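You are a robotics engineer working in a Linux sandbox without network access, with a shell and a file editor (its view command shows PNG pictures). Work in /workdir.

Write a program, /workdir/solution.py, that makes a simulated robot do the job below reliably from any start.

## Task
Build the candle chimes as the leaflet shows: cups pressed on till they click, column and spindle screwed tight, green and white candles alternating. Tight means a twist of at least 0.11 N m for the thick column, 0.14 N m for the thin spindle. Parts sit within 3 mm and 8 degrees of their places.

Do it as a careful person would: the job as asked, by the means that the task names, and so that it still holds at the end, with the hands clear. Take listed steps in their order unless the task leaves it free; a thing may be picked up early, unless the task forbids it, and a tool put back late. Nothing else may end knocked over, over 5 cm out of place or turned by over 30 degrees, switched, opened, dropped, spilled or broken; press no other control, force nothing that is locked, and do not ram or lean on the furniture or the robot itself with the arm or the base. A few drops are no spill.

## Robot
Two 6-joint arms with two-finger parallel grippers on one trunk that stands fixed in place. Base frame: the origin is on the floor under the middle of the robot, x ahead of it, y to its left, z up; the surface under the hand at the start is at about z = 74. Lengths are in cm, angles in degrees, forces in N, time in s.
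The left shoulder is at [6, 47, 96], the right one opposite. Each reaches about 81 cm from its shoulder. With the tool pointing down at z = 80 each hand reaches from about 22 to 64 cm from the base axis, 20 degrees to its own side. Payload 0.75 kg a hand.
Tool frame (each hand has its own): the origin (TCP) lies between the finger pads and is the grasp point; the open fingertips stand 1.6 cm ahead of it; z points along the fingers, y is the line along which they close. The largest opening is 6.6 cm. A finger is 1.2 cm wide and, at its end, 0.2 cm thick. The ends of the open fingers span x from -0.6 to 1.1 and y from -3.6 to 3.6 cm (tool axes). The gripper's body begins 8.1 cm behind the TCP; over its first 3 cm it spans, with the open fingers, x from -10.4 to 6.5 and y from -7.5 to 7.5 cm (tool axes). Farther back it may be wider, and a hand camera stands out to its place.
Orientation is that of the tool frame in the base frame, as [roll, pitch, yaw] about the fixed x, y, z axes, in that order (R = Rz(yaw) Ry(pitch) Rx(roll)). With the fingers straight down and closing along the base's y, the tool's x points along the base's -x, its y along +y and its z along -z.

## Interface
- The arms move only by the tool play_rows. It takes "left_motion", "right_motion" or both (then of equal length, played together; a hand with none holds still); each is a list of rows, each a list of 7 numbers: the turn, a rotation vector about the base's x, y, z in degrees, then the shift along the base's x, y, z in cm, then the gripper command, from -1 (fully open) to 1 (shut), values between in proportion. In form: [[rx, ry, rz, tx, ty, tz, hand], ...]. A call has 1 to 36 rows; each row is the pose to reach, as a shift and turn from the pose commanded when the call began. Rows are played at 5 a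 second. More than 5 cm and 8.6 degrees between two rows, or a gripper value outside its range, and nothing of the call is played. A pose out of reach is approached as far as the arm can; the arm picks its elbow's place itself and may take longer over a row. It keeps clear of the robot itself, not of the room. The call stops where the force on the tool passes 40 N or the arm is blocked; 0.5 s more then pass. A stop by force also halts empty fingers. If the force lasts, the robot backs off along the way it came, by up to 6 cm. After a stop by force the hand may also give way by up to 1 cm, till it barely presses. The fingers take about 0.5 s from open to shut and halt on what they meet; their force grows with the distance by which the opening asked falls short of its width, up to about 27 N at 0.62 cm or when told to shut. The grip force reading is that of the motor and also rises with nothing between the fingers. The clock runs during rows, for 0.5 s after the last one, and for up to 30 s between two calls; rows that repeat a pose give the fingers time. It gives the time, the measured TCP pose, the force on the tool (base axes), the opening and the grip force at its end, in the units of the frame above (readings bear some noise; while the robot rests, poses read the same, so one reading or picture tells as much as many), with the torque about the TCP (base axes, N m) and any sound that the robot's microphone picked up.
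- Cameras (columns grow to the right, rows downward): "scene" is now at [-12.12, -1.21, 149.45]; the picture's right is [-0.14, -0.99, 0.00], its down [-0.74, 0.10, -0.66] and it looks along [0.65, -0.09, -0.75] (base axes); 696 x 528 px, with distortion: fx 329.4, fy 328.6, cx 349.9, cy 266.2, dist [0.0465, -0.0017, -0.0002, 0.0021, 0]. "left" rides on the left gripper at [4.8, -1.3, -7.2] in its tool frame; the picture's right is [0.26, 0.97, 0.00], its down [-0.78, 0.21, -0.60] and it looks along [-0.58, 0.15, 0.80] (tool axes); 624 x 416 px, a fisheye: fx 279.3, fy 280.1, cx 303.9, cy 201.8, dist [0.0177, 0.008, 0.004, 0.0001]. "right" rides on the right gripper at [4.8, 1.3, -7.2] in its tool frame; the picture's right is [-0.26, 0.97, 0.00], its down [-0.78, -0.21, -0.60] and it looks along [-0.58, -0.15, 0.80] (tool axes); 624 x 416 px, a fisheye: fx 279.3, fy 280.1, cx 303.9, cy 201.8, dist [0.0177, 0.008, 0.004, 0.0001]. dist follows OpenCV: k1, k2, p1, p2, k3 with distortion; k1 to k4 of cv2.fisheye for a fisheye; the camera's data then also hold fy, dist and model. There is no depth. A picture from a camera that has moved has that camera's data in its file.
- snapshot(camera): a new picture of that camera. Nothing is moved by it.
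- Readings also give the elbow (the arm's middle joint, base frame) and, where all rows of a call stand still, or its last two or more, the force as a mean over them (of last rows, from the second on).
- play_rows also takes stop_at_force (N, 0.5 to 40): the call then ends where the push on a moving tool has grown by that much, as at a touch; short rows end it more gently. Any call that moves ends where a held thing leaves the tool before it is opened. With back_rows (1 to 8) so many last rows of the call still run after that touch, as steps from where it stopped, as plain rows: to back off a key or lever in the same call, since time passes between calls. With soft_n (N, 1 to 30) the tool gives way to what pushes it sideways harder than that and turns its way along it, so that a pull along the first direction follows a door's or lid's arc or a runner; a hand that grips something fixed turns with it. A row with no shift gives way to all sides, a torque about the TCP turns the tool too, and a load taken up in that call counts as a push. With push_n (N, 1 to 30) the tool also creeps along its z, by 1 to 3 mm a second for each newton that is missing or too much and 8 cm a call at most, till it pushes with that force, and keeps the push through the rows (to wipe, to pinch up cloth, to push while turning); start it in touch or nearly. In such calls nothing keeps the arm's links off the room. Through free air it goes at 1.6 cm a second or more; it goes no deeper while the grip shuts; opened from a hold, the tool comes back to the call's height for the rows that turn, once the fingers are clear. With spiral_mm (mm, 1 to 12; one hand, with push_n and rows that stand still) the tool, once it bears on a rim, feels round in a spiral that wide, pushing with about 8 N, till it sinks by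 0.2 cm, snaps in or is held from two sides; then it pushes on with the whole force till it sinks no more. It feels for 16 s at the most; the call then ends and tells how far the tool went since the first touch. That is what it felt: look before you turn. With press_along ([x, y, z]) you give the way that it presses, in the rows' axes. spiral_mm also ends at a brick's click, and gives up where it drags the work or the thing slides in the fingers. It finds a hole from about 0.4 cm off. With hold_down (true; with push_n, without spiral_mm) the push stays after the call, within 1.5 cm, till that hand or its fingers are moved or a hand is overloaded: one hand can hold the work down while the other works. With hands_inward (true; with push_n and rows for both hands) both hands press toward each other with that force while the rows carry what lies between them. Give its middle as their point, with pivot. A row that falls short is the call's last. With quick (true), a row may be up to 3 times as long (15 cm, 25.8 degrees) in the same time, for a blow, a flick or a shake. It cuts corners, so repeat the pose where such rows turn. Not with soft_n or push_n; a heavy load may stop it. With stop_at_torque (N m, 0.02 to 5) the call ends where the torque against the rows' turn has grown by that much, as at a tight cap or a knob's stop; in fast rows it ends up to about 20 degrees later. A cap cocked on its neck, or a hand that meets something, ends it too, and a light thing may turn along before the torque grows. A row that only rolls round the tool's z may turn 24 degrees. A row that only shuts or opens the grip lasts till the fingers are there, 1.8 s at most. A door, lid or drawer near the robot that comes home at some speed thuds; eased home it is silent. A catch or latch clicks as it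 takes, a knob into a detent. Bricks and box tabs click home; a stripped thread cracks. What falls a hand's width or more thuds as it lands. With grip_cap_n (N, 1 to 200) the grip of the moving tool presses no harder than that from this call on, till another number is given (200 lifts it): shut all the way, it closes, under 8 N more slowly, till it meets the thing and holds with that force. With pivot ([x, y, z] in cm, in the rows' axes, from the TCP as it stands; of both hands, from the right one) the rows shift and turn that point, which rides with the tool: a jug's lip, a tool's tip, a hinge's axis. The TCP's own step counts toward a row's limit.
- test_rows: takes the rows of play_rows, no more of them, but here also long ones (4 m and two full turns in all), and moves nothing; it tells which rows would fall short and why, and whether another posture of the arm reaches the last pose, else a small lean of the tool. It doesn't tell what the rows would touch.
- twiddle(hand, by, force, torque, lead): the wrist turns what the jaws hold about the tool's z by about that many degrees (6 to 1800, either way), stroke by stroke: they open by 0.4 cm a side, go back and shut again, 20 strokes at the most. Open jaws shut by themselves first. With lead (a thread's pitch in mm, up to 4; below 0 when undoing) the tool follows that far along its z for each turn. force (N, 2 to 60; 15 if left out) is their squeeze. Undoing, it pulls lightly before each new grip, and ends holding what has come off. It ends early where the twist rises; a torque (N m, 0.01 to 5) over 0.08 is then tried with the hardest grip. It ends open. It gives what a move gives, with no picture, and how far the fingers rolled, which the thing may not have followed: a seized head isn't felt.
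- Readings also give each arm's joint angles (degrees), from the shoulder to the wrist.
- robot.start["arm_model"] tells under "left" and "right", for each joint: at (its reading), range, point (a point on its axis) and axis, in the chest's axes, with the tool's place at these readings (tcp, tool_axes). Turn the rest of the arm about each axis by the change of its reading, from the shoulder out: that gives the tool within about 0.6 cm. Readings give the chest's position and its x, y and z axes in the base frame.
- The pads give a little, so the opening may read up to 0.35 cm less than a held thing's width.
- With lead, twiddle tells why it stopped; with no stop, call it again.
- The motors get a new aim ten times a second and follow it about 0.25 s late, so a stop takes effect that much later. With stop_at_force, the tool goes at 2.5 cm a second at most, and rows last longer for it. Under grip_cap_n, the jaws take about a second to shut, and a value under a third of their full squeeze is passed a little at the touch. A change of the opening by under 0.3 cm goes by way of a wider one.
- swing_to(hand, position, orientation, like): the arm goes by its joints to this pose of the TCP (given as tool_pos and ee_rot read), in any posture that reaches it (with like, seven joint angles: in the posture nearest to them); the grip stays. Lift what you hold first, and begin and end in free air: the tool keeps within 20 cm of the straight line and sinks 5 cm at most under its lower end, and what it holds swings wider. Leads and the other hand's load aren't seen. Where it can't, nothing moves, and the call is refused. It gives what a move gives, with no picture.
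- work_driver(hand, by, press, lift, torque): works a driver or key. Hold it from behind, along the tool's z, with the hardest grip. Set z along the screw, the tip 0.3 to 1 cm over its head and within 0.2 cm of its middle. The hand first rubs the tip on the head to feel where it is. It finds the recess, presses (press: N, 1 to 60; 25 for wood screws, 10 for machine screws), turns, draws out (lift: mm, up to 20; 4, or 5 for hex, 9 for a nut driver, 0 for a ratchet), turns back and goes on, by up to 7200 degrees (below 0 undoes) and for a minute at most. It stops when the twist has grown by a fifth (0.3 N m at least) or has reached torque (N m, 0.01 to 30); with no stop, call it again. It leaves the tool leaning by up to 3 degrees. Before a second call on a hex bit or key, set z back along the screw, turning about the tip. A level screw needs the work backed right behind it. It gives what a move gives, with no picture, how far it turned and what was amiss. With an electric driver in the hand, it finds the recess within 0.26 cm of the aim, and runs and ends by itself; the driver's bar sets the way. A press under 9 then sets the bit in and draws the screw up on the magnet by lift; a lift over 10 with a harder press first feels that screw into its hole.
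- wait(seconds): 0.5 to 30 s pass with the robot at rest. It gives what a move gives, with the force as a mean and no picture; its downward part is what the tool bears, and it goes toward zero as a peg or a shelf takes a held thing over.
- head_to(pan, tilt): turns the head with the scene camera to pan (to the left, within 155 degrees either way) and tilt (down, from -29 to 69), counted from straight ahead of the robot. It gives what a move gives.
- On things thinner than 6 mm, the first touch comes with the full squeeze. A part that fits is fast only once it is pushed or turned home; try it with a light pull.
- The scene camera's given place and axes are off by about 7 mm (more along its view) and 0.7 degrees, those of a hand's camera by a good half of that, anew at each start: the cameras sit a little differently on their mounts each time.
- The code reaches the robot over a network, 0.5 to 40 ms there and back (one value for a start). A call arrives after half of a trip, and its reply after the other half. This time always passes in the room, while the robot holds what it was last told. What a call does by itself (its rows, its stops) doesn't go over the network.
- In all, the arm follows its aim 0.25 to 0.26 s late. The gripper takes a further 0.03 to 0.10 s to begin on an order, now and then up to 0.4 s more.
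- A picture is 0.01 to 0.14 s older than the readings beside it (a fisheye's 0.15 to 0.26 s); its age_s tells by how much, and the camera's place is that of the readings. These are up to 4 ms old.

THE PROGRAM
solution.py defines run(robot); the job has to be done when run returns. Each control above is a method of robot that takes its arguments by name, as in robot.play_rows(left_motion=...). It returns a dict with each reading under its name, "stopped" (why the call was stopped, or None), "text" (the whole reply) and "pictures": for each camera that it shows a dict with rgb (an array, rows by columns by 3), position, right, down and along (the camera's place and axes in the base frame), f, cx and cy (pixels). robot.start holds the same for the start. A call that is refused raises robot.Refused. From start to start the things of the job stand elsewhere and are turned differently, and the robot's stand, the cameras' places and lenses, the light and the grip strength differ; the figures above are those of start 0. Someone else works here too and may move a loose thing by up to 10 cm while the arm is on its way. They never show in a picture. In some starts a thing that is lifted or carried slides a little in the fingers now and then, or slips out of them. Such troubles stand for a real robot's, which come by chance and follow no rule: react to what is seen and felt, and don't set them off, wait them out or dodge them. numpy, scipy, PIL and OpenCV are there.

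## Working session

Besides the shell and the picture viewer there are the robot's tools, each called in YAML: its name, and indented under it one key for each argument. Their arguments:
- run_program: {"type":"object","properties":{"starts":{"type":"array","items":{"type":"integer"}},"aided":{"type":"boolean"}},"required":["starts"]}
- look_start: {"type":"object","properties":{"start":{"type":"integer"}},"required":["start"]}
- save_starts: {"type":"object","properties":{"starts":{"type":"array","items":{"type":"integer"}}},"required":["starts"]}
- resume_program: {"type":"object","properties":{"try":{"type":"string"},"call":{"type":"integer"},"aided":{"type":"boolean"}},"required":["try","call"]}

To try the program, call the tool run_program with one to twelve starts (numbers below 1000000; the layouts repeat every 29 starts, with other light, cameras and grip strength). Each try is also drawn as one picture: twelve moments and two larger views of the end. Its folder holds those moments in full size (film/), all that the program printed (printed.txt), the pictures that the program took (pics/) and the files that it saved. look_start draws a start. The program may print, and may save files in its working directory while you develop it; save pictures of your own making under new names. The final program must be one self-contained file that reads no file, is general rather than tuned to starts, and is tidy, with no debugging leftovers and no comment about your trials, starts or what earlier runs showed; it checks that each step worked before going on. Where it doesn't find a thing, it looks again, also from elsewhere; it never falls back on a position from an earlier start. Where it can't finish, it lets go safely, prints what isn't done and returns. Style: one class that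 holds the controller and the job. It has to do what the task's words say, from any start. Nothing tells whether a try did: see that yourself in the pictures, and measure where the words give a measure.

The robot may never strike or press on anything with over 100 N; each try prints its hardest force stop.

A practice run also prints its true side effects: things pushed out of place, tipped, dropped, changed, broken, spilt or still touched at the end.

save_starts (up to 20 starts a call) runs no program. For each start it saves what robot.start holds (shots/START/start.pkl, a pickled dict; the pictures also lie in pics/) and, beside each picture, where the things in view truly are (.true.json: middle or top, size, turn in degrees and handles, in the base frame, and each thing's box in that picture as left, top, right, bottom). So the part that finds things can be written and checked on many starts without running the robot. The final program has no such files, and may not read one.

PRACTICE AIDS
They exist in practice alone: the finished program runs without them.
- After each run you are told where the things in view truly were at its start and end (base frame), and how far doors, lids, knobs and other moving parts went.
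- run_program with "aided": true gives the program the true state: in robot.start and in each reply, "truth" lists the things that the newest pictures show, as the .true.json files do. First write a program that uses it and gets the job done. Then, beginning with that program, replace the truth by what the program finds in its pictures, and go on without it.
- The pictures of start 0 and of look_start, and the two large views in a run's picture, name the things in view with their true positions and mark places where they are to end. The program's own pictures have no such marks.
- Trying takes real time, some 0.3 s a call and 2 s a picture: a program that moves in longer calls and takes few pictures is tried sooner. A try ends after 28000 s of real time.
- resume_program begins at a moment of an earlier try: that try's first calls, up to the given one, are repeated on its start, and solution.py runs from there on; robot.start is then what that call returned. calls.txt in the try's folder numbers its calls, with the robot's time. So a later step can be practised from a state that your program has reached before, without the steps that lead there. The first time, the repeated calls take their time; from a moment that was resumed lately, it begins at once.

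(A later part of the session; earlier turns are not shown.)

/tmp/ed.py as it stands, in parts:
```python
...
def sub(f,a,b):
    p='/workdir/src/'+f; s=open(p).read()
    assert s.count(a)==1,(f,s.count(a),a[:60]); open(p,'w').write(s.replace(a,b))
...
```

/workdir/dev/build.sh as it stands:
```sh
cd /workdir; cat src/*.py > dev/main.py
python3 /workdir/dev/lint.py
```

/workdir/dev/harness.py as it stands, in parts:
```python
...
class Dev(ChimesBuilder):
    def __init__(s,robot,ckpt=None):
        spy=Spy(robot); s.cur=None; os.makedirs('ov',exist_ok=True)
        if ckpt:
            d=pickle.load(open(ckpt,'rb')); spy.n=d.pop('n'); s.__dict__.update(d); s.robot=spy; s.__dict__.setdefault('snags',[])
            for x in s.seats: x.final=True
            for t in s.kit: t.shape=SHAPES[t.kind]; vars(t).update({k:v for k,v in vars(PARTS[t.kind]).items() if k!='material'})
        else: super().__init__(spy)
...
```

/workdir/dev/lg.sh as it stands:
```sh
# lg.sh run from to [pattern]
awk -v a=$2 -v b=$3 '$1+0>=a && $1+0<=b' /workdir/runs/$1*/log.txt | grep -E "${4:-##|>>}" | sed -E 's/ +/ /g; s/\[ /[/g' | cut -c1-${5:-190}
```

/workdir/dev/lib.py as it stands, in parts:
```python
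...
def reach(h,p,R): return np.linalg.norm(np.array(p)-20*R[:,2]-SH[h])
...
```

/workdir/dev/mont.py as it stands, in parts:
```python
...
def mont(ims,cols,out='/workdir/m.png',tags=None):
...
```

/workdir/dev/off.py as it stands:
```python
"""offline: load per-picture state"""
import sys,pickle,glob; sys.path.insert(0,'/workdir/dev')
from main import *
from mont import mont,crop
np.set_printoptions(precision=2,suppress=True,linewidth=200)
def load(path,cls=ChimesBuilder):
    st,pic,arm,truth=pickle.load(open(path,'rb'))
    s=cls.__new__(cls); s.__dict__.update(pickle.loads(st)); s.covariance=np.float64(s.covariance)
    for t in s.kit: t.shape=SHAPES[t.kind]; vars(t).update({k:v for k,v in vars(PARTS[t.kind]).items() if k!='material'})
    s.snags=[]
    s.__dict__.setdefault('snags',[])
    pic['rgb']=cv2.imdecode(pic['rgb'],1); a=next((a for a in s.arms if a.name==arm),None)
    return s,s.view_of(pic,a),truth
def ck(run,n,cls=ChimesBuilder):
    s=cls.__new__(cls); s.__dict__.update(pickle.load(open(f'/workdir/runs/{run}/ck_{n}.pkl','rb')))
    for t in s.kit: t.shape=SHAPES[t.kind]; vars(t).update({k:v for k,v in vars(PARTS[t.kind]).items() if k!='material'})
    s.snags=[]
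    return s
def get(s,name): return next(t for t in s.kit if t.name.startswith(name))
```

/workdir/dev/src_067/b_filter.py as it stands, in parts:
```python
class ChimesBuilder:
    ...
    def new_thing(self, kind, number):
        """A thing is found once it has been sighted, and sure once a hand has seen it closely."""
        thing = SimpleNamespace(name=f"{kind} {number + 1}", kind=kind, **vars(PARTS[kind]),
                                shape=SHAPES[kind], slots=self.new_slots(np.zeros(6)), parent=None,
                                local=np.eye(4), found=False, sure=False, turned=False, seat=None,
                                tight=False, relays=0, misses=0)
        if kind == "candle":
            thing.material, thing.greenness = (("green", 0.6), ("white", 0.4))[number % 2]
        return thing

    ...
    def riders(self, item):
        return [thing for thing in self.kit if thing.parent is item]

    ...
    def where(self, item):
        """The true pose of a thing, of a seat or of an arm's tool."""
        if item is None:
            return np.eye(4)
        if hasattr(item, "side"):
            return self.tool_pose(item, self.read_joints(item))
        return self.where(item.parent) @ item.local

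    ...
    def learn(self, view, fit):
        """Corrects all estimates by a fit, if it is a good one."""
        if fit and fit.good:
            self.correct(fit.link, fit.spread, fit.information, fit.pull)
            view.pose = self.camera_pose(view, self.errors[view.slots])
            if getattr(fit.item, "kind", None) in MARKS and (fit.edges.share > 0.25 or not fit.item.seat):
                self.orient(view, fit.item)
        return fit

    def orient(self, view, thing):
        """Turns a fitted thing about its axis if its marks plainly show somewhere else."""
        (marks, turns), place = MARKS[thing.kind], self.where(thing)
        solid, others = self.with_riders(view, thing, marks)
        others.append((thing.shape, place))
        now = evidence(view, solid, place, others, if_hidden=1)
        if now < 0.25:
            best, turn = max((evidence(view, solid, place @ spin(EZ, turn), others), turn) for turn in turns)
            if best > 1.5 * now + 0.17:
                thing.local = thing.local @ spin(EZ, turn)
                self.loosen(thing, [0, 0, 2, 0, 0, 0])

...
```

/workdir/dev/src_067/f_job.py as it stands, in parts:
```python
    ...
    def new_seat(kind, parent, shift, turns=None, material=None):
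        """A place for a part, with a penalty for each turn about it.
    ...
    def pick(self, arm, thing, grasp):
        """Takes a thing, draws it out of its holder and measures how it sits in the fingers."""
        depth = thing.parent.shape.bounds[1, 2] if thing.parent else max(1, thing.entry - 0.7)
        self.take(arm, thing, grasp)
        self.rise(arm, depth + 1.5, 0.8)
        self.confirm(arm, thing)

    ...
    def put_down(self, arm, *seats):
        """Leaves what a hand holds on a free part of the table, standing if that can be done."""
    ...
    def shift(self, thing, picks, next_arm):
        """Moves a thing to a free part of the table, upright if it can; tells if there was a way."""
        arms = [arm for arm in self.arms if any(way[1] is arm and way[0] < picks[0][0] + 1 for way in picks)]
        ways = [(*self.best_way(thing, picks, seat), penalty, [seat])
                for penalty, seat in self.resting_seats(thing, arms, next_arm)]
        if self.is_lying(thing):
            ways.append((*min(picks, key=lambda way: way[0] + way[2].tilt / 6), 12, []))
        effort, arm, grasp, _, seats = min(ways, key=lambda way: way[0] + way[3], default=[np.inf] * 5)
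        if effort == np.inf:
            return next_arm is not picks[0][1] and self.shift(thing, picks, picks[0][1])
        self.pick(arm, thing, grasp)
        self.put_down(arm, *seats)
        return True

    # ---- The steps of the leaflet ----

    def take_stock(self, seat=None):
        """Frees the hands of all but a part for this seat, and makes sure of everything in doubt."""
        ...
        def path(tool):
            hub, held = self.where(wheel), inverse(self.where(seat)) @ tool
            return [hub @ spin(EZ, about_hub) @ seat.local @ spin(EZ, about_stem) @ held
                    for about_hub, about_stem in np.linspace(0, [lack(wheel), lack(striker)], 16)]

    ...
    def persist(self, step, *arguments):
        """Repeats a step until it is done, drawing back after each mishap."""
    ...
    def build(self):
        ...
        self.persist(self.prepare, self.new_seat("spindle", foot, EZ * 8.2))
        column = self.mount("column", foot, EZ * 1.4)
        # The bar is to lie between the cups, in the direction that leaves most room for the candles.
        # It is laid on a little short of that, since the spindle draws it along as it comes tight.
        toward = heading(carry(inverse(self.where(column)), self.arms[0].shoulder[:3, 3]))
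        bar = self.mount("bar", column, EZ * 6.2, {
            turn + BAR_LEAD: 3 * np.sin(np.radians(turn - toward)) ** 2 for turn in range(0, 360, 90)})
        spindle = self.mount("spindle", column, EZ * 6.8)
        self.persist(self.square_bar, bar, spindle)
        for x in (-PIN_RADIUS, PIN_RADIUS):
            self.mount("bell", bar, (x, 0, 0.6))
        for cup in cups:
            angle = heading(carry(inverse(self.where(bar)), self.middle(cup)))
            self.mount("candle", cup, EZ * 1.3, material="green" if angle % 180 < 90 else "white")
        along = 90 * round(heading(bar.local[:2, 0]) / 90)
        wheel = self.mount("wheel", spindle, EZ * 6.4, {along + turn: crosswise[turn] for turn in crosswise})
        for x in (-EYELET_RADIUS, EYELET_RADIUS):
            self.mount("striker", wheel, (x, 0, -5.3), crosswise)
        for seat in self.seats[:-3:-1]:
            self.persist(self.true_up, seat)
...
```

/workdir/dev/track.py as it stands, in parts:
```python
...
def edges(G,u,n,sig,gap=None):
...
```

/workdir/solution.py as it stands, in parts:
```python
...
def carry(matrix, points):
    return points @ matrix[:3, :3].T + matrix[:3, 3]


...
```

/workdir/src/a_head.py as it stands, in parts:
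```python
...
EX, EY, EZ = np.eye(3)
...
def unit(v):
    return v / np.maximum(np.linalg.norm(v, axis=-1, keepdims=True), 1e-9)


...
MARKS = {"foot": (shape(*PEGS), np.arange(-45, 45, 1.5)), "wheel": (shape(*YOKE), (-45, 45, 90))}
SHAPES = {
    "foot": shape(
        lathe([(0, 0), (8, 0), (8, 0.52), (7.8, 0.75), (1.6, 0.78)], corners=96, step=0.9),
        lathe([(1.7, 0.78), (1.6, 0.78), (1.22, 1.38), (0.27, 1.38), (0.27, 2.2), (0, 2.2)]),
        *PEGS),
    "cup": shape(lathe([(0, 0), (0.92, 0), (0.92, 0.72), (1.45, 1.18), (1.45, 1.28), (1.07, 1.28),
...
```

```bash
cd /workdir/runs/066_start986019; ls; ls pics | wc -l; ls pics | head -8; head -c 1500 calls.txt; echo; wc -l calls.txt; cat pics/$(ls pics | grep json | sed -n 10p); cat ../../dev/rp.py | head -30
```

```text
calls.txt
film
film.png
pics
printed.txt
solution.py
602
000_left.json
000_left.png
000_right.json
000_right.png
000_scene.json
000_scene.png
007_scene.json
007_scene.png
1 0.8 s swing_to
2 5.7 s play_rows
3 6.4 s swing_to
4 13.4 s play_rows
5 13.4 s snapshot
6 25.4 s play_rows
7 25.4 s snapshot
8 32.4 s play_rows
9 32.4 s snapshot
10 37.1 s play_rows
11 37.1 s snapshot
12 44.6 s play_rows
13 52.0 s play_rows
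14 52.0 s snapshot
15 56.3 s play_rows
16 56.3 s snapshot
17 61.2 s play_rows
18 61.2 s snapshot
19 65.1 s play_rows
20 65.1 s snapshot
21 70.5 s play_rows
22 73.7 s play_rows
23 73.7 s snapshot
24 77.7 s play_rows
25 77.7 s snapshot
26 85.3 s play_rows
27 92.5 s play_rows
28 92.5 s snapshot
29 94.5 s play_rows
30 94.5 s snapshot
31 96.5 s play_rows
32 97.4 s play_rows
33 99.1 s play_rows
34 99.1 s snapshot
35 103.2 s play_rows
36 103.2 s snapshot
37 105.7 s play_rows
38 106.4 s play_rows
39 107.3 s play_rows
40 108.9 s play_rows
41 108.9 s snapshot
42 115.2 s play_rows
43 123.0 s play_rows
44 123.0 s snapshot
45 124.5 s play_rows
46 124.5 s snapshot
47 126.0 s play_rows
48 126.9 s play_rows
49 134.6 s play_rows
50 135.9 s play_rows
51 136.9 s play_rows
52 137.8 s play_rows
53 139.7 s play_rows
54 139.7 s snapshot
55 144.9 s play_rows
56 144.9 s snapshot
57 153.7 s play_rows
58 158.9 s play_rows
59 158.9 s snapshot
60 160.8 s play_rows
61 160.8 s snapshot
62 162.5 s play_rows
63 163.4 s play_rows
64 165.1 s play_rows
65 165.1 s snapshot
66 168.9 s play_rows
67 168.9 s snapshot
68 170.5 s play_rows
69 170.5 s snapshot
70 173.5 s play_rows
71 174.2 s play_rows
72 175.1 s play_rows
73 176.7 s play_rows
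74 176.7 s snapshot
75 180.8 s play_row
949 calls.txt
{"position": [48.72, 20.82, 93.82], "right": [0.8664, 0.4971, -0.0485], "down": [0.3462, -0.5276, 0.7757], "along": [0.3599, -0.6888, -0.6292], "f": 279.3, "cx": 303.9, "cy": 201.8, "fy": 280.1, "dist": [0.0177, 0.008, 0.004, 0.0001], "model": "fisheye", "age_s": 0.23}"""rp.py run n.. : replay observe on stored pictures"""
from off import *
from harness import KIND
import time
def replay(run,n,kinds=None,pre=None):
    s,v,T=load(f'/workdir/runs/{run}/ov/{n:04d}.pkl'); s.look=lambda a:v; t0=time.time()
    if pre: pre(s)
    s.observe(v.arm,24 if s.surveyed else 38); o=[]
    for t in v.seen:
        c=[x for x in T if KIND.get(x['name'])==t.kind]
        if t.period and c:
            x=min(c,key=lambda x:np.linalg.norm(s.middle(t)-x['centre'])); o.append((t.kind,round((heading(s.where(t)[:2,0])-x['yaw']+t.period/2)%t.period-t.period/2,1)))
    return s,v,o,time.time()-t0
if __name__=='__main__':
  for a in sys.argv[1:]:
    if '_' in a: run=a
    else: s,v,o,dt=replay(run,int(a)); print(run,a,'%.1fs'%dt,len(v.seen),*['%s %.1f'%x for x in o])
```

View /workdir/runs/066_start986019/film.png

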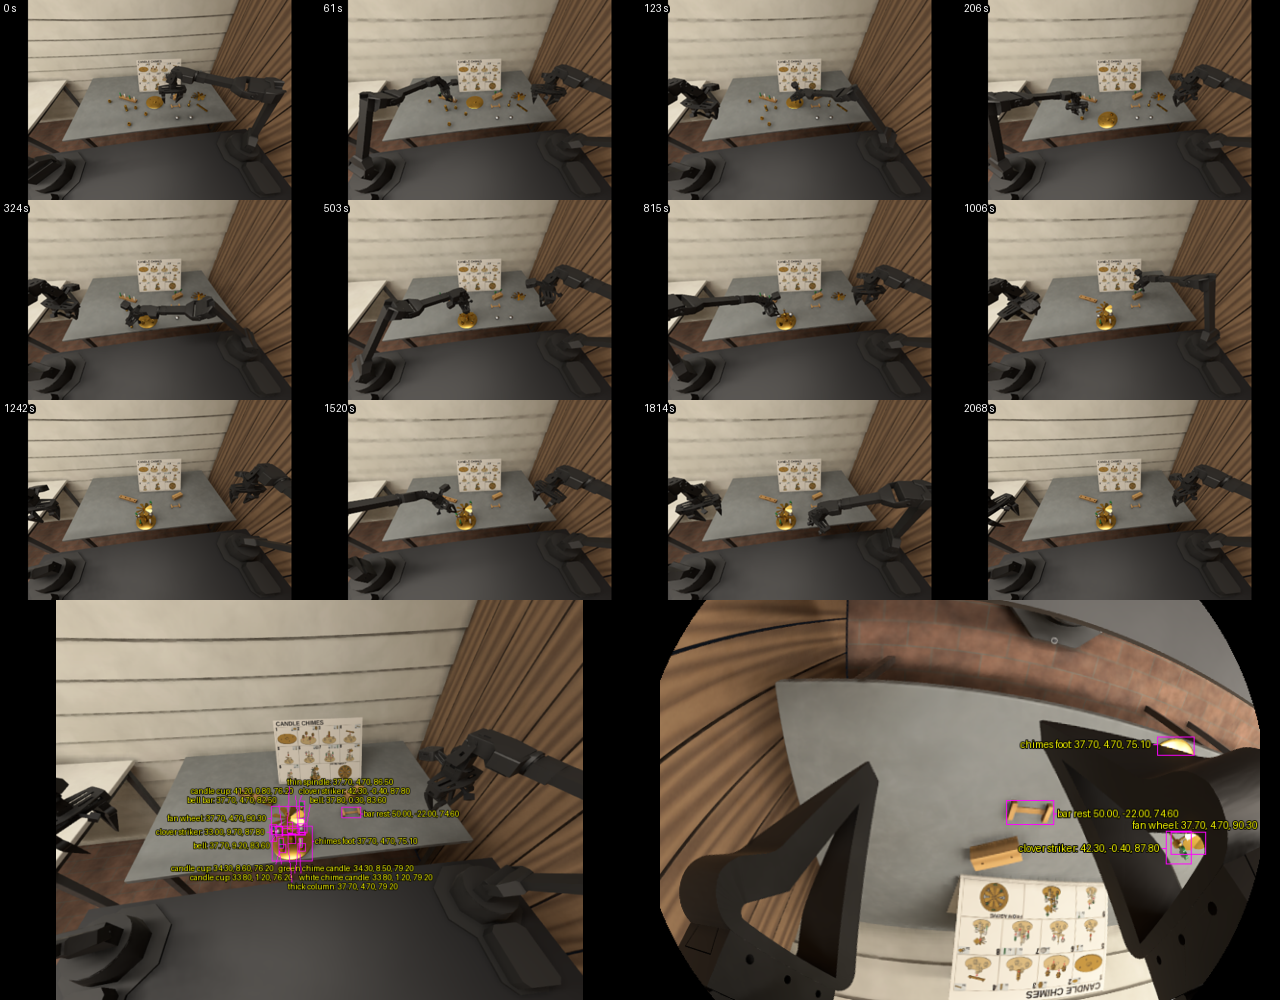

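```bash
cd /workdir; awk '$2>1000 && $2<1260 && $4=="snapshot"{printf "%s:%d ",$1,$2}' runs/066_start986019/calls.txt; cat dev/last.py; cat dev/mont.py
```

```text
612:1005 614:1007 618:1012 620:1018 624:1022 630:1029 632:1031 634:1034 638:1038 640:1046 642:1048 647:1055 650:1064 652:1066 654:1068 656:1071 658:1075 662:1079 665:1097 667:1100 675:1112 678:1132 680:1135 687:1145 689:1154 691:1161 693:1166 695:1171 697:1176 699:1181 701:1186 704:1200 706:1204 709:1217 712:1229 715:1241 717:1251 719:1256 from PIL import Image
import glob,sys
fs=sorted(glob.glob(f'/workdir/runs/{sys.argv[1]}/pics/*.png'))
fs=[fs[int(k)] for k in sys.argv[2:]]
W,H=416,277
im=Image.new('RGB',(W*min(4,len(fs)),H*((len(fs)+3)//4)))
for i,f in enumerate(fs): im.paste(Image.open(f).resize((W,H)),(i%4*W,i//4*H))
im.save('/workdir/m.png')
import pickle,sys,glob,numpy as np,cv2
def last(): return sorted(glob.glob('/workdir/runs/*'))[-1]
def load(r=None):
    d=last() if r is None else glob.glob(f'/workdir/runs/{int(r):03d}_*')[0]
    return pickle.load(open(d+'/log.pkl','rb'))
def mont(ims,cols,out='/workdir/m.png',tags=None):
    h=max(i.shape[0] for i in ims);w=max(i.shape[1] for i in ims);rows=-(-len(ims)//cols)
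    M=np.zeros((rows*h,cols*w,3),np.uint8)
    for k,i in enumerate(ims):
        i=np.ascontiguousarray(i)
        if i.ndim==2: i=cv2.cvtColor(i,cv2.COLOR_GRAY2RGB)
        if tags: cv2.putText(i,str(tags[k]),(3,14),0,.45,(255,0,255),1)
        M[k//cols*h:k//cols*h+i.shape[0],k%cols*w:k%cols*w+i.shape[1]]=i
    cv2.imwrite(out,M[...,::-1])
def crop(im,c,w,h,s,flip=True):
    A=np.array([[1/s,0,c[0]-w/2],[0,1/s,c[1]-h/2]])
    o=cv2.warpAffine(im,A,(int(w*s),int(h*s)),flags=cv2.INTER_CUBIC|cv2.WARP_INVERSE_MAP)
    return o[::-1,::-1].copy() if flip else o
```

```bash
cd /workdir; cat > dev/pv.py <<'E'
import sys,glob,cv2; sys.path.insert(0,'/workdir/dev')
from mont import mont
fs=[glob.glob(f'/workdir/runs/{sys.argv[1]}/pics/{int(n)+2:03d}_*.png')[0] for n in sys.argv[2:]]
mont([cv2.resize(cv2.imread(f)[::-1,::-1,::-1],(416,277),interpolation=cv2.INTER_AREA) for f in fs],4,tags=[n+f.split('_')[-1][0] for n,f in zip(sys.argv[2:],fs)])
E
python3 dev/pv.py 066_start986019 638 647 658 662 665 667 675 678 680 687 689 691 693 695 697 699
```

```text
Traceback (most recent call last):
  File "/workdir/dev/pv.py", line 3, in <module>
    fs=[glob.glob(f'/workdir/runs/{sys.argv[1]}/pics/{int(n)+2:03d}_*.png')[0] for n in sys.argv[2:]]
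        ~~~~~~~~~~~~~~~~~~~~~~~~~~~~~~~~~~~~~~~~~~~~~~~~~~~~~~~~~~~~~~~~~~~^^^
IndexError: list index out of range
```

View /workdir/m.png

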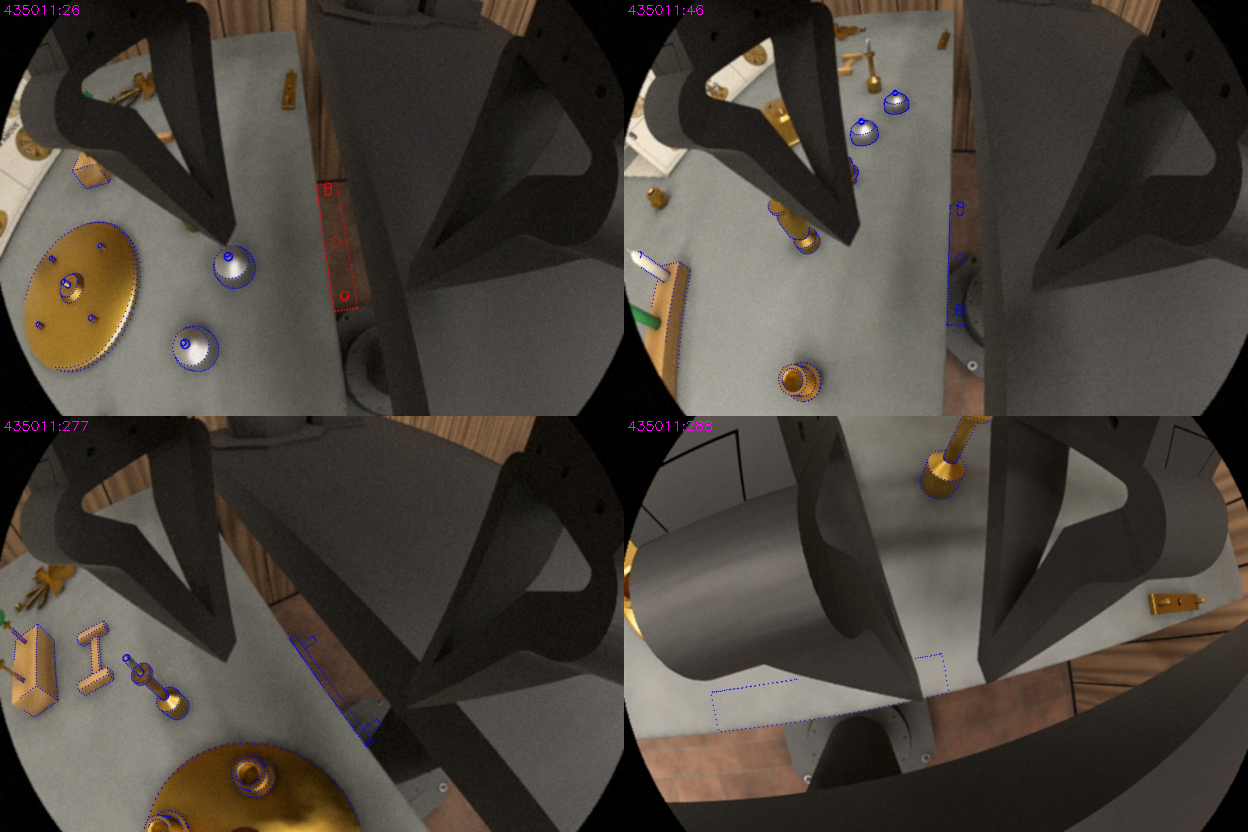

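```bash
cd /workdir; cat > dev/pv.py <<'E'
import sys,glob,cv2; sys.path.insert(0,'/workdir/dev')
from mont import mont
d=f'/workdir/runs/{sys.argv[1]}'
calls=[l.split()[0] for l in open(d+'/calls.txt') if 'snapshot' in l]
pics=sorted(glob.glob(d+'/pics/*.png'),key=lambda f:int(f.split('/')[-1].split('_')[0]))[3:]
print(len(calls),len(pics))
fs=[pics[calls.index(n)] for n in sys.argv[2:]]
mont([cv2.resize(cv2.imread(f)[::-1,::-1,::-1],(416,277),interpolation=cv2.INTER_AREA) for f in fs],4,tags=[n+f.split('_')[-1][0] for n,f in zip(sys.argv[2:],fs)])
E
python3 dev/pv.py 066_start986019 638 647 658 662 665 667 675 678 680 687 689 691 693 695 697 699; ls runs/066_start986019/pics | grep png | sed -n '200,215p' | tr '\n' ' '
```

```text
298 298
728_left.png 732_right.png 734_right.png 741_right.png 743_right.png 745_right.png 747_right.png 749_right.png 751_right.png 753_right.png 756_right.png 759_left.png 761_left.png 764_right.png 767_left.png 770_scene.png 
```

View /workdir/m.png

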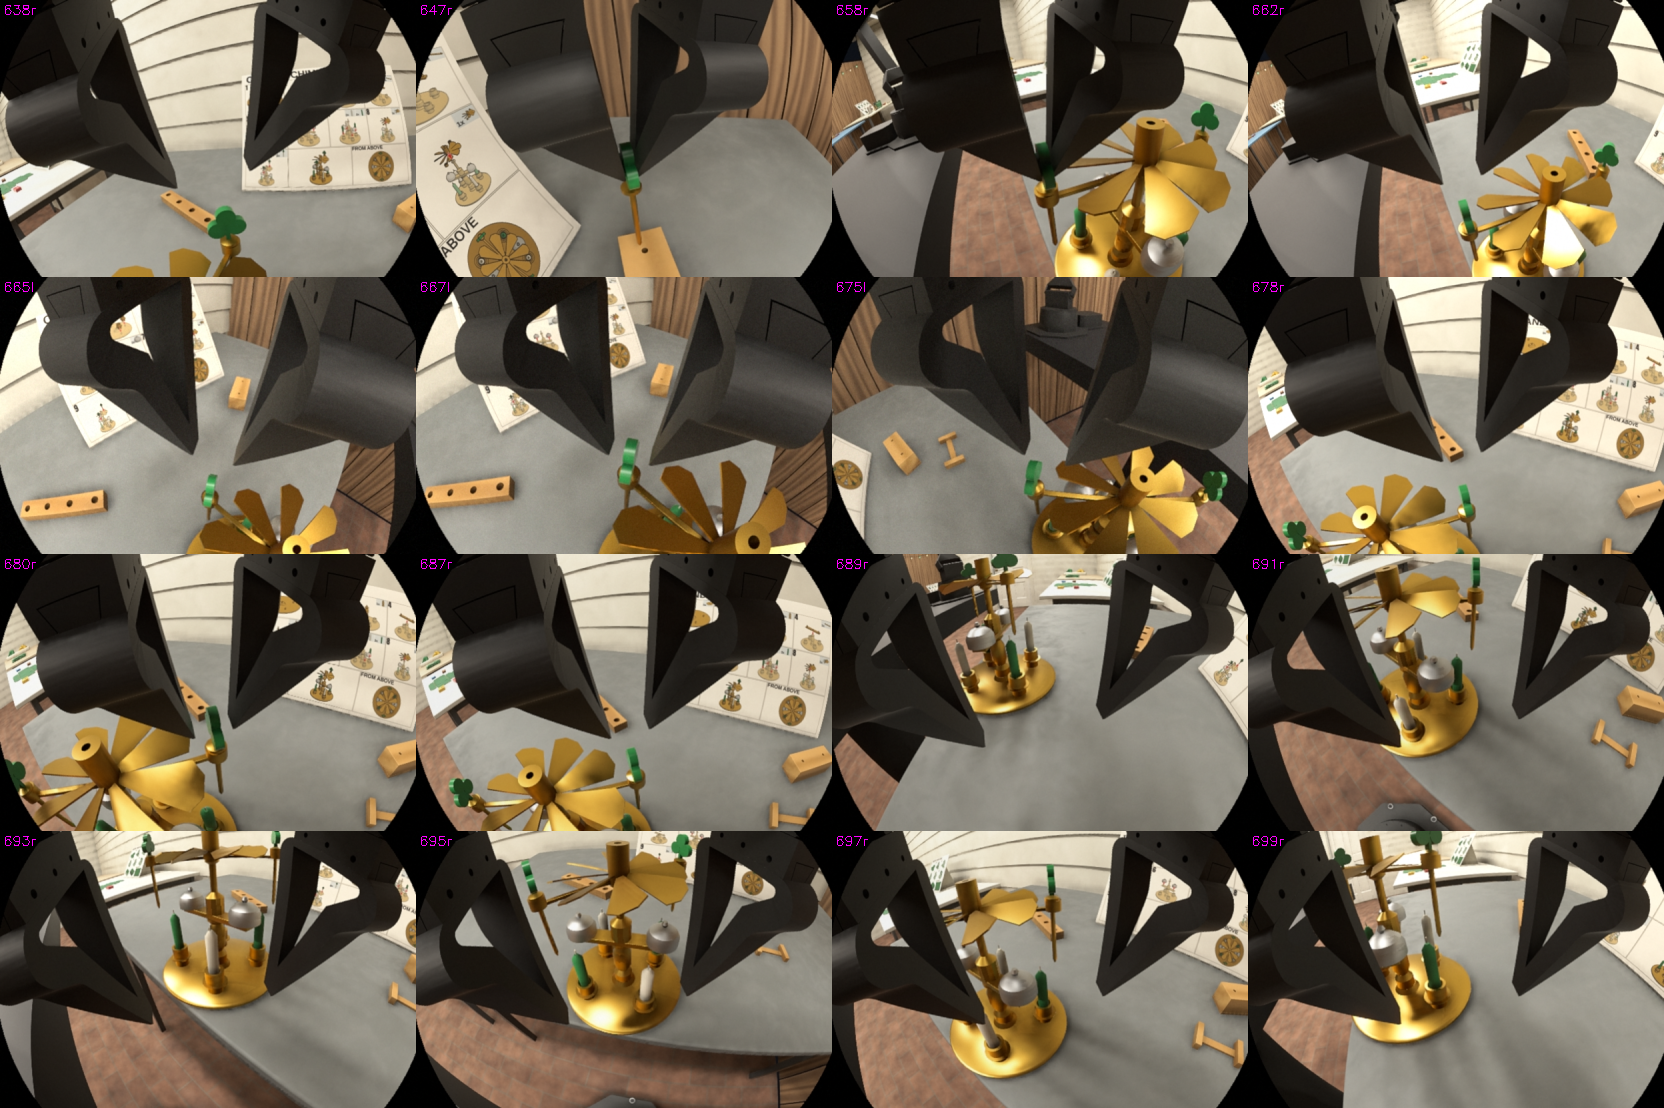

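```bash
cd /workdir; grep -n "MARKS" -A3 src/a_head.py | head -20; for d in runs/05[2-9]_* runs/06*; do [ -f $d/log.txt ] || continue; c=$(grep -m1 -E "^CKPT .* cup" $d/log.txt | cut -d' ' -f2); b=$(grep -m1 -E "^CKPT .* square_bar" $d/log.txt | cut -d' ' -f2); grep -E "## orient" $d/log.txt | awk -v c=${c:-0} -v b=${b:-0} -v d=${d#runs/} '$1>c{print d,"sq",b,$0}' | sed -E 's/ +/ /g; s/\[ /[/g' | cut -c1-150; done | head -50
```

```text
313:MARKS = {"foot": (shape(*PEGS), np.arange(-45, 45, 1.5)), "wheel": (shape(*YOKE), (-45, 45, 90))}
314-SHAPES = {
315-    "foot": shape(
316-        lathe([(0, 0), (8, 0), (8, 0.52), (7.8, 0.75), (1.6, 0.78)], corners=96, step=0.9),
053_start141 sq 0 7 ## orient -34 foot 1 est [57.86 -2.4 75.1 ] yaw -23.1 lean 0.0 | true [57.4, -3.3, 75.1] -26.0 0 t=28
056_start184 sq 334 343 ## orient -36 foot 1 est [31.79 0.91 75.1 ] yaw -5.9 lean 0.0 | true [31.7, 1.1, 75.1] -150.0 0 t=577
061_start217 sq 0 11 ## orient 4 foot 1 est [45.07 -2.61 75.1 ] yaw 14.7 lean 0.0 | true [45.1, -2.2, 75.1] -164.0 0 t=36
061_start222 sq 0 7 ## orient -18 foot 1 est [59.36 -3.65 75.1 ] yaw 0.6 lean 0.0 | true [57.3, -4.1, 75.1] -87.0 0 t=25
065_start247 sq 336 542 ## orient -3 foot 1 est [30.15 0.51 75.1 ] yaw 66.7 lean 0.0 | true [30.1, 0.6, 75.1] -20.0 0 t=899
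```

```bash
cd /workdir; grep -E "fit .*(foot|bar) 1 est" runs/056_start184/log.txt | awk '$1>=330 && $1<=420' | sed -E 's/ +/ /g; s/\[ /[/g; s/\[[^]]*\] (foot|bar)/\1/' | cut -c1-150 | head -40; sh dev/lg.sh 056_start184 330 900 SAY; ls runs/056_start184/ov | head -2
```

```text
334 fit ok sc 0.62 sur 0.1 vis 0.73 d 28 foot 1 est [31.71 1.04 75.1 ] yaw 30.1 lean 0.0 | true [31.7, 1.1, 75.1] -150.0 0
334 fit ok sc 0.60 sur 0.6 vis 0.85 d 20 bar 1 est [31.69 0.97 82.43] yaw -58.0 lean 0.6 | true [31.7, 1.0, 82.5] 122.0 0
336 fit ok sc 0.47 sur 4.5 vis 0.22 d 25 foot 1 est [31.77 0.95 75.1 ] yaw 30.0 lean 0.0 | true [31.7, 1.1, 75.1] -150.0 0
338 fit ok sc 0.55 sur 0.6 vis 0.18 d 23 foot 1 est [31.77 0.94 75.1 ] yaw 30.0 lean 0.0 | true [31.7, 1.1, 75.1] -150.0 0
343 fit ok sc 0.47 sur 1.1 vis 0.08 d 24 foot 1 est [31.79 0.91 75.1 ] yaw -5.9 lean 0.0 | true [31.7, 1.1, 75.1] -150.0 0
346 fit BAD sc 0.33 sur 0.6 vis 0.48 d 21 foot 1 est [31.79 0.91 75.1 ] yaw -5.3 lean 0.0 | true [31.7, 1.1, 75.1] -150.0 0
346 fit BAD sc 0.16 sur 3.1 vis 0.31 d 15 bar 1 est [31.7 0.91 82.43] yaw -93.4 lean 0.6 | true [31.7, 1.0, 82.5] 122.0 0
346 fit ok sc 0.64 sur 1.3 vis 0.42 d 22 foot 1 est [31.76 0.94 75.1 ] yaw 30.0 lean 0.0 | true [31.7, 1.1, 75.1] -150.0 0
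346 fit ok sc 0.58 sur 0.2 vis 0.38 d 15 bar 1 est [31.73 0.86 82.42] yaw -57.9 lean 0.6 | true [31.7, 1.0, 82.5] 122.0 0
348 fit ok sc 0.65 sur 1.7 vis 0.41 d 22 foot 1 est [31.76 0.97 75.1 ] yaw 30.1 lean 0.0 | true [31.7, 1.1, 75.1] -150.0 0
348 fit ok sc 0.46 sur 1.7 vis 0.28 d 16 bar 1 est [31.76 0.88 82.43] yaw -58.2 lean 0.5 | true [31.7, 1.0, 82.5] 122.0 0
350 fit ok sc 0.65 sur 1.8 vis 0.43 d 21 foot 1 est [31.76 0.98 75.1 ] yaw 30.1 lean 0.0 | true [31.7, 1.1, 75.1] -150.0 0
350 fit ok sc 0.45 sur 1.1 vis 0.24 d 15 bar 1 est [31.75 0.88 82.43] yaw -58.0 lean 0.5 | true [31.7, 1.0, 82.5] 122.0 0
356 fit ok sc 0.65 sur 1.6 vis 0.43 d 20 foot 1 est [31.76 0.99 75.1 ] yaw 30.1 lean 0.0 | true [31.7, 1.1, 75.1] -150.0 0
356 fit ok sc 0.42 sur 0.4 vis 0.24 d 13 bar 1 est [31.75 0.89 82.43] yaw -57.9 lean 0.4 | true [31.7, 1.0, 82.5] 122.0 0
358 fit ok sc 0.66 sur 1.7 vis 0.44 d 19 foot 1 est [31.77 1. 75.1 ] yaw 30.2 lean 0.0 | true [31.7, 1.1, 75.1] -150.0 0
358 fit ok sc 0.42 sur 0.5 vis 0.25 d 13 bar 1 est [31.76 0.9 82.43] yaw -57.7 lean 0.4 | true [31.7, 1.0, 82.5] 122.0 0
362 fit ok sc 0.63 sur 1.4 vis 0.56 d 23 foot 1 est [31.77 1. 75.1 ] yaw 30.3 lean 0.0 | true [31.7, 1.1, 75.1] -150.0 0
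362 fit ok sc 0.73 sur 6.3 vis 0.81 d 16 bar 1 est [31.78 0.9 82.44] yaw -58.2 lean 0.4 | true [31.7, 1.0, 82.5] 122.0 0
372 fit ok sc 0.67 sur 1.9 vis 0.41 d 22 foot 1 est [31.77 1.01 75.1 ] yaw 30.2 lean 0.0 | true [31.7, 1.1, 75.1] -150.0 0
372 fit ok sc 0.73 sur 1.4 vis 0.23 d 16 bar 1 est [31.76 0.93 82.44] yaw -58.1 lean 0.4 | true [31.7, 1.0, 82.5] 122.0 0
374 fit ok sc 0.74 sur 0.9 vis 0.43 d 21 foot 1 est [31.76 1.02 75.1 ] yaw 30.2 lean 0.0 | true [31.7, 1.1, 75.1] -150.0 0
374 fit ok sc 0.59 sur 0.5 vis 0.32 d 14 bar 1 est [31.76 0.93 82.44] yaw -58.1 lean 0.5 | true [31.7, 1.0, 82.5] 122.0 0
376 fit ok sc 0.73 sur 0.9 vis 0.44 d 20 foot 1 est [31.76 1.02 75.1 ] yaw 30.2 lean 0.0 | true [31.7, 1.1, 75.1] -150.0 0
376 fit ok sc 0.57 sur 0.2 vis 0.33 d 13 bar 1 est [31.76 0.93 82.44] yaw -58.2 lean 0.5 | true [31.7, 1.0, 82.5] 122.0 0
378 fit ok sc 0.72 sur 0.8 vis 0.44 d 19 foot 1 est [31.77 1.01 75.1 ] yaw 30.2 lean 0.0 | true [31.7, 1.1, 75.1] -150.0 0
378 fit ok sc 0.56 sur 0.4 vis 0.33 d 13 bar 1 est [31.78 0.93 82.44] yaw -58.2 lean 0.5 | true [31.7, 1.0, 82.5] 122.0 0
382 fit ok sc 0.70 sur 0.4 vis 0.56 d 23 foot 1 est [31.78 1. 75.1 ] yaw 30.1 lean 0.0 | true [31.7, 1.1, 75.1] -150.0 0
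382 fit ok sc 0.72 sur 7.6 vis 0.76 d 16 bar 1 est [31.78 0.95 82.44] yaw -57.9 lean 0.5 | true [31.7, 1.0, 82.5] 122.0 0
394 fit ok sc 0.58 sur 10.2 vis 0.67 d 21 foot 1 est [31.68 1.05 75.1 ] yaw 30.3 lean 0.0 | true [31.7, 1.1, 75.1] -150.0 0
394 fit ok sc 0.59 sur 2.3 vis 0.63 d 15 bar 1 est [31.7 0.96 82.44] yaw -58.0 lean 0.4 | true [31.7, 1.0, 82.5] 122.0 0
396 fit ok sc 0.61 sur 12.3 vis 0.64 d 19 foot 1 est [31.7 1.04 75.1 ] yaw 30.3 lean 0.0 | true [31.7, 1.1, 75.1] -150.0 0
396 fit ok sc 0.70 sur 8.1 vis 0.46 d 14 bar 1 est [31.7 0.96 82.45] yaw -58.4 lean 0.4 | true [31.7, 1.0, 82.5] 122.0 0
402 fit ok sc 0.59 sur 1.4 vis 0.69 d 18 foot 1 est [31.69 1.04 75.1 ] yaw 30.3 lean 0.0 | true [31.7, 1.1, 75.1] -150.0 0
402 fit ok sc 0.66 sur 1.6 vis 0.35 d 13 bar 1 est [31.69 0.96 82.45] yaw -58.6 lean 0.3 | true [31.7, 1.0, 82.5] 122.0 0
404 fit ok sc 0.59 sur 2.8 vis 0.69 d 18 foot 1 est [31.71 1.04 75.1 ] yaw 30.3 lean 0.0 | true [31.7, 1.1, 75.1] -150.0 0
404 fit ok sc 0.67 sur 2.2 vis 0.38 d 13 bar 1 est [31.72 0.96 82.45] yaw -58.6 lean 0.2 | true [31.7, 1.0, 82.5] 122.0 0
408 fit ok sc 0.58 sur 3.5 vis 0.73 d 20 foot 1 est [31.7 1.03 75.1 ] yaw 30.3 lean 0.0 | true [31.7, 1.1, 75.1] -150.0 0
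408 fit ok sc 0.59 sur 2.1 vis 0.88 d 15 bar 1 est [31.71 0.95 82.46] yaw -58.5 lean 0.2 | true [31.7, 1.0, 82.5] 122.0 0
419 fit ok sc 0.63 sur 0.8 vis 0.63 d 20 foot 1 est [31.73 1.06 75.1 ] yaw 30.2 lean 0.0 | true [31.7, 1.1, 75.1] -150.0 0
346 ## SAY Trying again: bell 2 or its seat has shifted.
549 ## SAY Trying again: striker 2 has not gone onto its seat.
567 ## SAY Trying again: striker 2 has not gone onto its seat.
582 ## SAY Trying again: striker 2 has not gone onto its seat.
607 ## SAY The chimes are built.
0005.jpg
0005.pkl
```

```bash
cd /workdir/dev; python3 - <<'E'
from ed import *
sub('b_filter.py','''            if getattr(fit.item, "kind", None) in MARKS and (fit.edges.share > 0.25 or not fit.item.seat):
                self.orient(view, fit.item)
''','''            item = fit.item
            if getattr(item, "marks", ()) and fit.edges.share > 0.25 * bool(item.seat or self.riders(item)):
                self.orient(view, item)
''')
sub('b_filter.py','(marks, turns), place = MARKS[thing.kind], self.where(thing)','(marks, turns), place = thing.marks, self.where(thing)')
sub('b_filter.py','tight=False, relays=0, misses=0)','marks=MARKS.get(kind), tight=False, relays=0, misses=0)')
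sub('f_job.py','''        self.persist(self.square_bar, bar, spindle)
''','''        self.persist(self.square_bar, bar, spindle)
        # Nothing twists the foot from here on, and the parts above it hide its marks.
        foot.marks = None
''')
sub('f_job.py','''        self.pick(arm, thing, grasp)
        self.put_down(arm, *seats)
''','''        self.pick(arm, thing, grasp)
        if seats and not seats[0].parent:
            # A grip is never quite as planned, which may put a far place just out of reach.
            spot = seats[0].local[:3, 3]
            seats.append(self.new_seat(thing.kind, None, spot + unit((arm.shoulder[:3, 3] - spot) * (1 - EZ))))
        self.put_down(arm, *seats)
''')
for f in ('off.py','harness.py'):
    s=open(f).read()
    s=s.replace("t.shape=SHAPES[t.kind]; ","t.shape=SHAPES[t.kind]; vars(t).setdefault('marks',MARKS.get(t.kind)); ")
    open(f,'w').write(s)
E
cd ..; sh dev/build.sh; sed -n 308,314p src/a_head.py
```

```text
undefined set() set() unused {'work'} long [1975]
        for angle in range(45, 360, 90)]
YOKE = [rod(0.19, -6.2, 6.2, pose(EZ * 0.23, EY * 90), 0.4),
        *[lathe([(0, 0.03), (0.68, 0.03), (0.68, 0.89), (0.38, 0.89), (0.2, 0.7)], pose(EX * x), 16)
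          for x in (-EYELET_RADIUS, EYELET_RADIUS)]]
# The small features that alone show how a large part is turned, and the turns that they tell apart.
MARKS = {"foot": (shape(*PEGS), np.arange(-45, 45, 1.5)), "wheel": (shape(*YOKE), (-45, 45, 90))}
SHAPES = {
```

```bash
cd /workdir/dev; python3 - <<'E'
from ed import *
sub('f_job.py','''            spot = seats[0].local[:3, 3]
            seats.append(self.new_seat(thing.kind, None, spot + unit((arm.shoulder[:3, 3] - spot) * (1 - EZ))))
''','''            nearer = unit((arm.shoulder - seats[0].local)[:3, 3] * [1, 1, 0])
            seats.append(self.new_seat(thing.kind, None, carry(seats[0].local, nearer)))
''')
E
cd ..; sh dev/build.sh; OMP_NUM_THREADS=1 python3 dev/mock.py 24 | tail -3; cp dev/stub.py solution.py; du -sh runs; df -h . | tail -1
```

```text
undefined set() set() unused {'work'} long []
The chimes are built.
24 47s sim 681 calls 497 {'park': 40, 'cross': 230, 'line': 99, 'settle': 75, 'grip': 57, 'rise': 67, 'x': 23, 'roll': 87} cupL0 fooL20 cupL0 cupL0 cupL0 cupL10 colL0 barR10 spiR0 belR0 belR0 belL10 canL20 canL20 canL20 canL20 wheR20 strR20 strR30
26G	runs
/dev/vda        252G   28G   54G  34% /
```

run_program:
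  starts: [435011,145024]
  aided: true

```text
start 435011: the program ran to its end; ended at 1235 s after 722 calls; force stops 0; side effects: none; picture: runs/068_start435011/film.png
truly, at the start (base frame, cm): chimes foot middle [45.1, -4.7, 75.1], turned -81.0 degrees; green chime candle middle [44.0, 36.3, 77.6], turned -73.0 degrees; white chime candle middle [45.4, 31.5, 77.6], turned -73.0 degrees; green chime candle middle [46.9, 26.8, 77.6], turned -73.0 degrees; white chime candle middle [48.3, 22.0, 77.6], turned -73.0 degrees; bell bar middle [22.1, -34.7, 74.9], turned 86.0 degrees; bell middle [30.8, 0.2, 75.3], turned -106.0 degrees; bell middle [27.8, -6.5, 75.3], turned 176.0 degrees; fan wheel middle [50.0, -43.9, 75.7], turned 14.0 degrees; clover striker middle [48.3, -21.0, 79.0], turned -84.0 degrees; clover striker middle [48.9, -27.1, 79.0], turned -84.0 degrees; candle cup middle [30.9, 7.8, 75.4], turned -69.0 degrees; candle cup middle [38.5, 8.4, 75.4], turned 150.0 degrees; candle cup middle [60.2, 11.5, 75.4], turned 171.0 degrees; candle cup middle [30.1, 27.6, 75.4], turned -78.0 degrees; thick column middle [33.0, 15.5, 77.8], turned -146.0 degrees
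truly, at the end (base frame, cm): chimes foot middle [31.2, -0.2, 75.1], turned -89.0 degrees; green chime candle middle [27.4, 3.5, 79.2], turned 90.0 degrees; white chime candle middle [34.9, 3.6, 79.2], turned -16.0 degrees; green chime candle middle [35.0, -3.8, 79.2], turned 23.0 degrees; white chime candle middle [27.6, -3.9, 79.2], turned 178.0 degrees; bell bar middle [31.3, -0.2, 82.5], turned -86.0 degrees; bell middle [31.0, 4.2, 83.6], turned -101.0 degrees; bell middle [31.6, -4.8, 83.6], turned 24.0 degrees; fan wheel middle [31.3, -0.1, 90.3], turned 2.0 degrees; clover striker middle [24.3, -0.3, 87.8], turned -88.0 degrees; clover striker middle [38.2, 0.1, 87.8], turned -89.0 degrees; candle cup middle [35.0, -3.8, 76.2], turned -111.0 degrees; candle cup middle [27.6, -3.9, 76.2], turned 111.0 degrees; candle cup middle [34.8, 3.6, 76.2], turned 144.0 degrees; candle cup middle [27.4, 3.5, 76.2], turned -82.0 degrees; thick column middle [31.2, -0.2, 79.2], turned -14.0 degrees
482 foot 1 is not where it was.
512 unseat candle 2
560 candle 3 has not gone onto its seat.
722 The chimes are built.
719:striker 722:clear_hands [0.3, 0.28] cpu 178

start 145024: the program ran to its end; ended at 962 s after 555 calls; force stops 0; side effects: none; picture: runs/068_start145024/film.png
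truly, at the start (base frame, cm): chimes foot middle [52.1, 3.0, 75.1], turned 167.0 degrees; green chime candle middle [55.2, 30.9, 77.6], turned -91.0 degrees; white chime candle middle [55.1, 25.9, 77.6], turned -91.0 degrees; green chime candle middle [55.1, 20.9, 77.6], turned -91.0 degrees; white chime candle middle [55.0, 15.9, 77.6], turned -91.0 degrees; bell bar middle [62.8, -34.6, 74.9], turned -47.0 degrees; bell middle [35.3, -15.6, 75.3], turned 164.0 degrees; bell middle [36.7, -7.3, 75.3], turned 63.0 degrees; fan wheel middle [47.9, -43.9, 75.7], turned -64.0 degrees; clover striker middle [51.7, -20.1, 79.0], turned -54.0 degrees; clover striker middle [55.3, -25.0, 79.0], turned -54.0 degrees; candle cup middle [44.8, 17.2, 75.4], turned -120.0 degrees; candle cup middle [38.3, 28.9, 75.4], turned -69.0 degrees; candle cup middle [35.1, 22.8, 75.4], turned -84.0 degrees; candle cup middle [34.6, 7.6, 75.4], turned 36.0 degrees; thick column middle [58.1, 38.0, 77.8], turned 71.0 degrees
truly, at the end (base frame, cm): chimes foot middle [33.2, 6.5, 75.1], turned 168.0 degrees; green chime candle middle [36.0, 2.2, 79.2], turned 107.0 degrees; white chime candle middle [28.7, 3.7, 79.2], turned -13.0 degrees; green chime candle middle [30.3, 10.9, 79.2], turned -58.0 degrees; white chime candle middle [37.6, 9.3, 79.2], turned 78.0 degrees; bell bar middle [33.1, 6.5, 82.5], turned 81.0 degrees; bell middle [32.4, 2.1, 83.6], turned -176.0 degrees; bell middle [33.9, 10.9, 83.6], turned 39.0 degrees; fan wheel middle [33.2, 6.5, 90.3], turned -11.0 degrees; clover striker middle [40.0, 5.3, 87.8], turned 80.0 degrees; clover striker middle [26.5, 7.8, 87.8], turned 79.0 degrees; candle cup middle [37.6, 9.3, 76.2], turned -132.0 degrees; candle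 cup middle [28.8, 3.7, 76.2], turned -105.0 degrees; candle cup middle [30.3, 10.9, 76.2], turned -99.0 degrees; candle cup middle [36.0, 2.1, 76.2], turned 27.0 degrees; thick column middle [33.2, 6.5, 79.2], turned 110.0 degrees
555 The chimes are built.
552:striker 555:clear_hands [0.26, 0.3] cpu 131
```

```bash
cd /workdir; sh dev/lg.sh 068_start435011 470 566 '##|>>|BAD.*foot' 170 | head -60
```

```text
470 ## taken 1.04 [-0.05 -0.37 -0.16 -0.23 -0.06 0.18] t=805
472 ## picked 1.04 [-1.02 -0.7 -0.15 -0.25 0.07 0.16] t=807
472 ## lower candle 2 on cup 1 t=807
482 fit BAD sc 0.26 sur 15.5 vis 0.60 d 18 [-0.67 0.48 0.35 -0.13 -0.16 -0.09] foot 1 est [31.2 0.02 75.1 ] yaw 1.4 lean 0.0 | true [31.2, -0.1, 75.1] -89.0 0
482 ## lose foot 1 est [30.61 -0.06 75.1 ] yaw -7.9 lean 0.0 | true [31.2, -0.1, 75.1] -89.0 0 t=824
482 ## SAY Trying again: foot 1 is not where it was.
486 ## sight 0s foot[32. -0.]0 t=842
490 ## lower candle 2 on cup 1 t=851
508 ## lowered True [0.15 -0. 0.24] F [-0.8, -3.0, 19.4] [75.09 42.59 73.84 -26.87 54.66 86.6 ] t=883
512 ## left [0.04 0.02 0.27] candle 2 est [27.88 -3.77 79.47] yaw 1.5 lean 3.9 | true [27.9, -3.9, 79.2] -167.0 8 t=887
512 ## SAY unseat candle 2
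512 ## unseat candle 2 est [27.88 -3.77 79.47] yaw 1.5 lean 3.9 | true [27.9, -3.9, 79.2] -167.0 8 t=887
512 ## take left candle 2 tilt 20 w 1.08 [73.4 46.32 64.34 -18.7 65.36 79.79] t=887
521 ## taken 1.04 [-0.07 -0.1 -0.07 0.07 0.06 -0.01] t=899
523 ## picked 1.04 [-0.85 0.8 -0.07 0.15 0.05 -0.06] t=901
523 ## lower candle 2 on cup 1 t=901
532 ## lowered True [-0.09 0.06 0.21] F [-6.0, 14.6, 7.7] [73.85 41.57 74.36 -21.55 53.91 68.97] t=913
536 ## left [-0.01 0.03 0. ] candle 2 est [27.63 -3.75 79.21] yaw 1.6 lean 0.1 | true [27.5, -3.9, 79.2] 178.0 0 t=916
536 ## take left candle 3 tilt 30 w 1.08 [35.34 47.5 69.56 -19.48 86. 146.12] t=916
545 ## taken 1.04 [-0.05 0.12 -0.05 -0.09 0.11 0.2 ] t=934
547 ## picked 1.04 [-0.13 0.09 -0.05 -0.16 0.05 0.09] t=936
547 ## lower candle 3 on cup 3 t=936
560 ## SAY Trying again: candle 3 has not gone onto its seat.
560 ## lower candle 3 on cup 3 t=955
```

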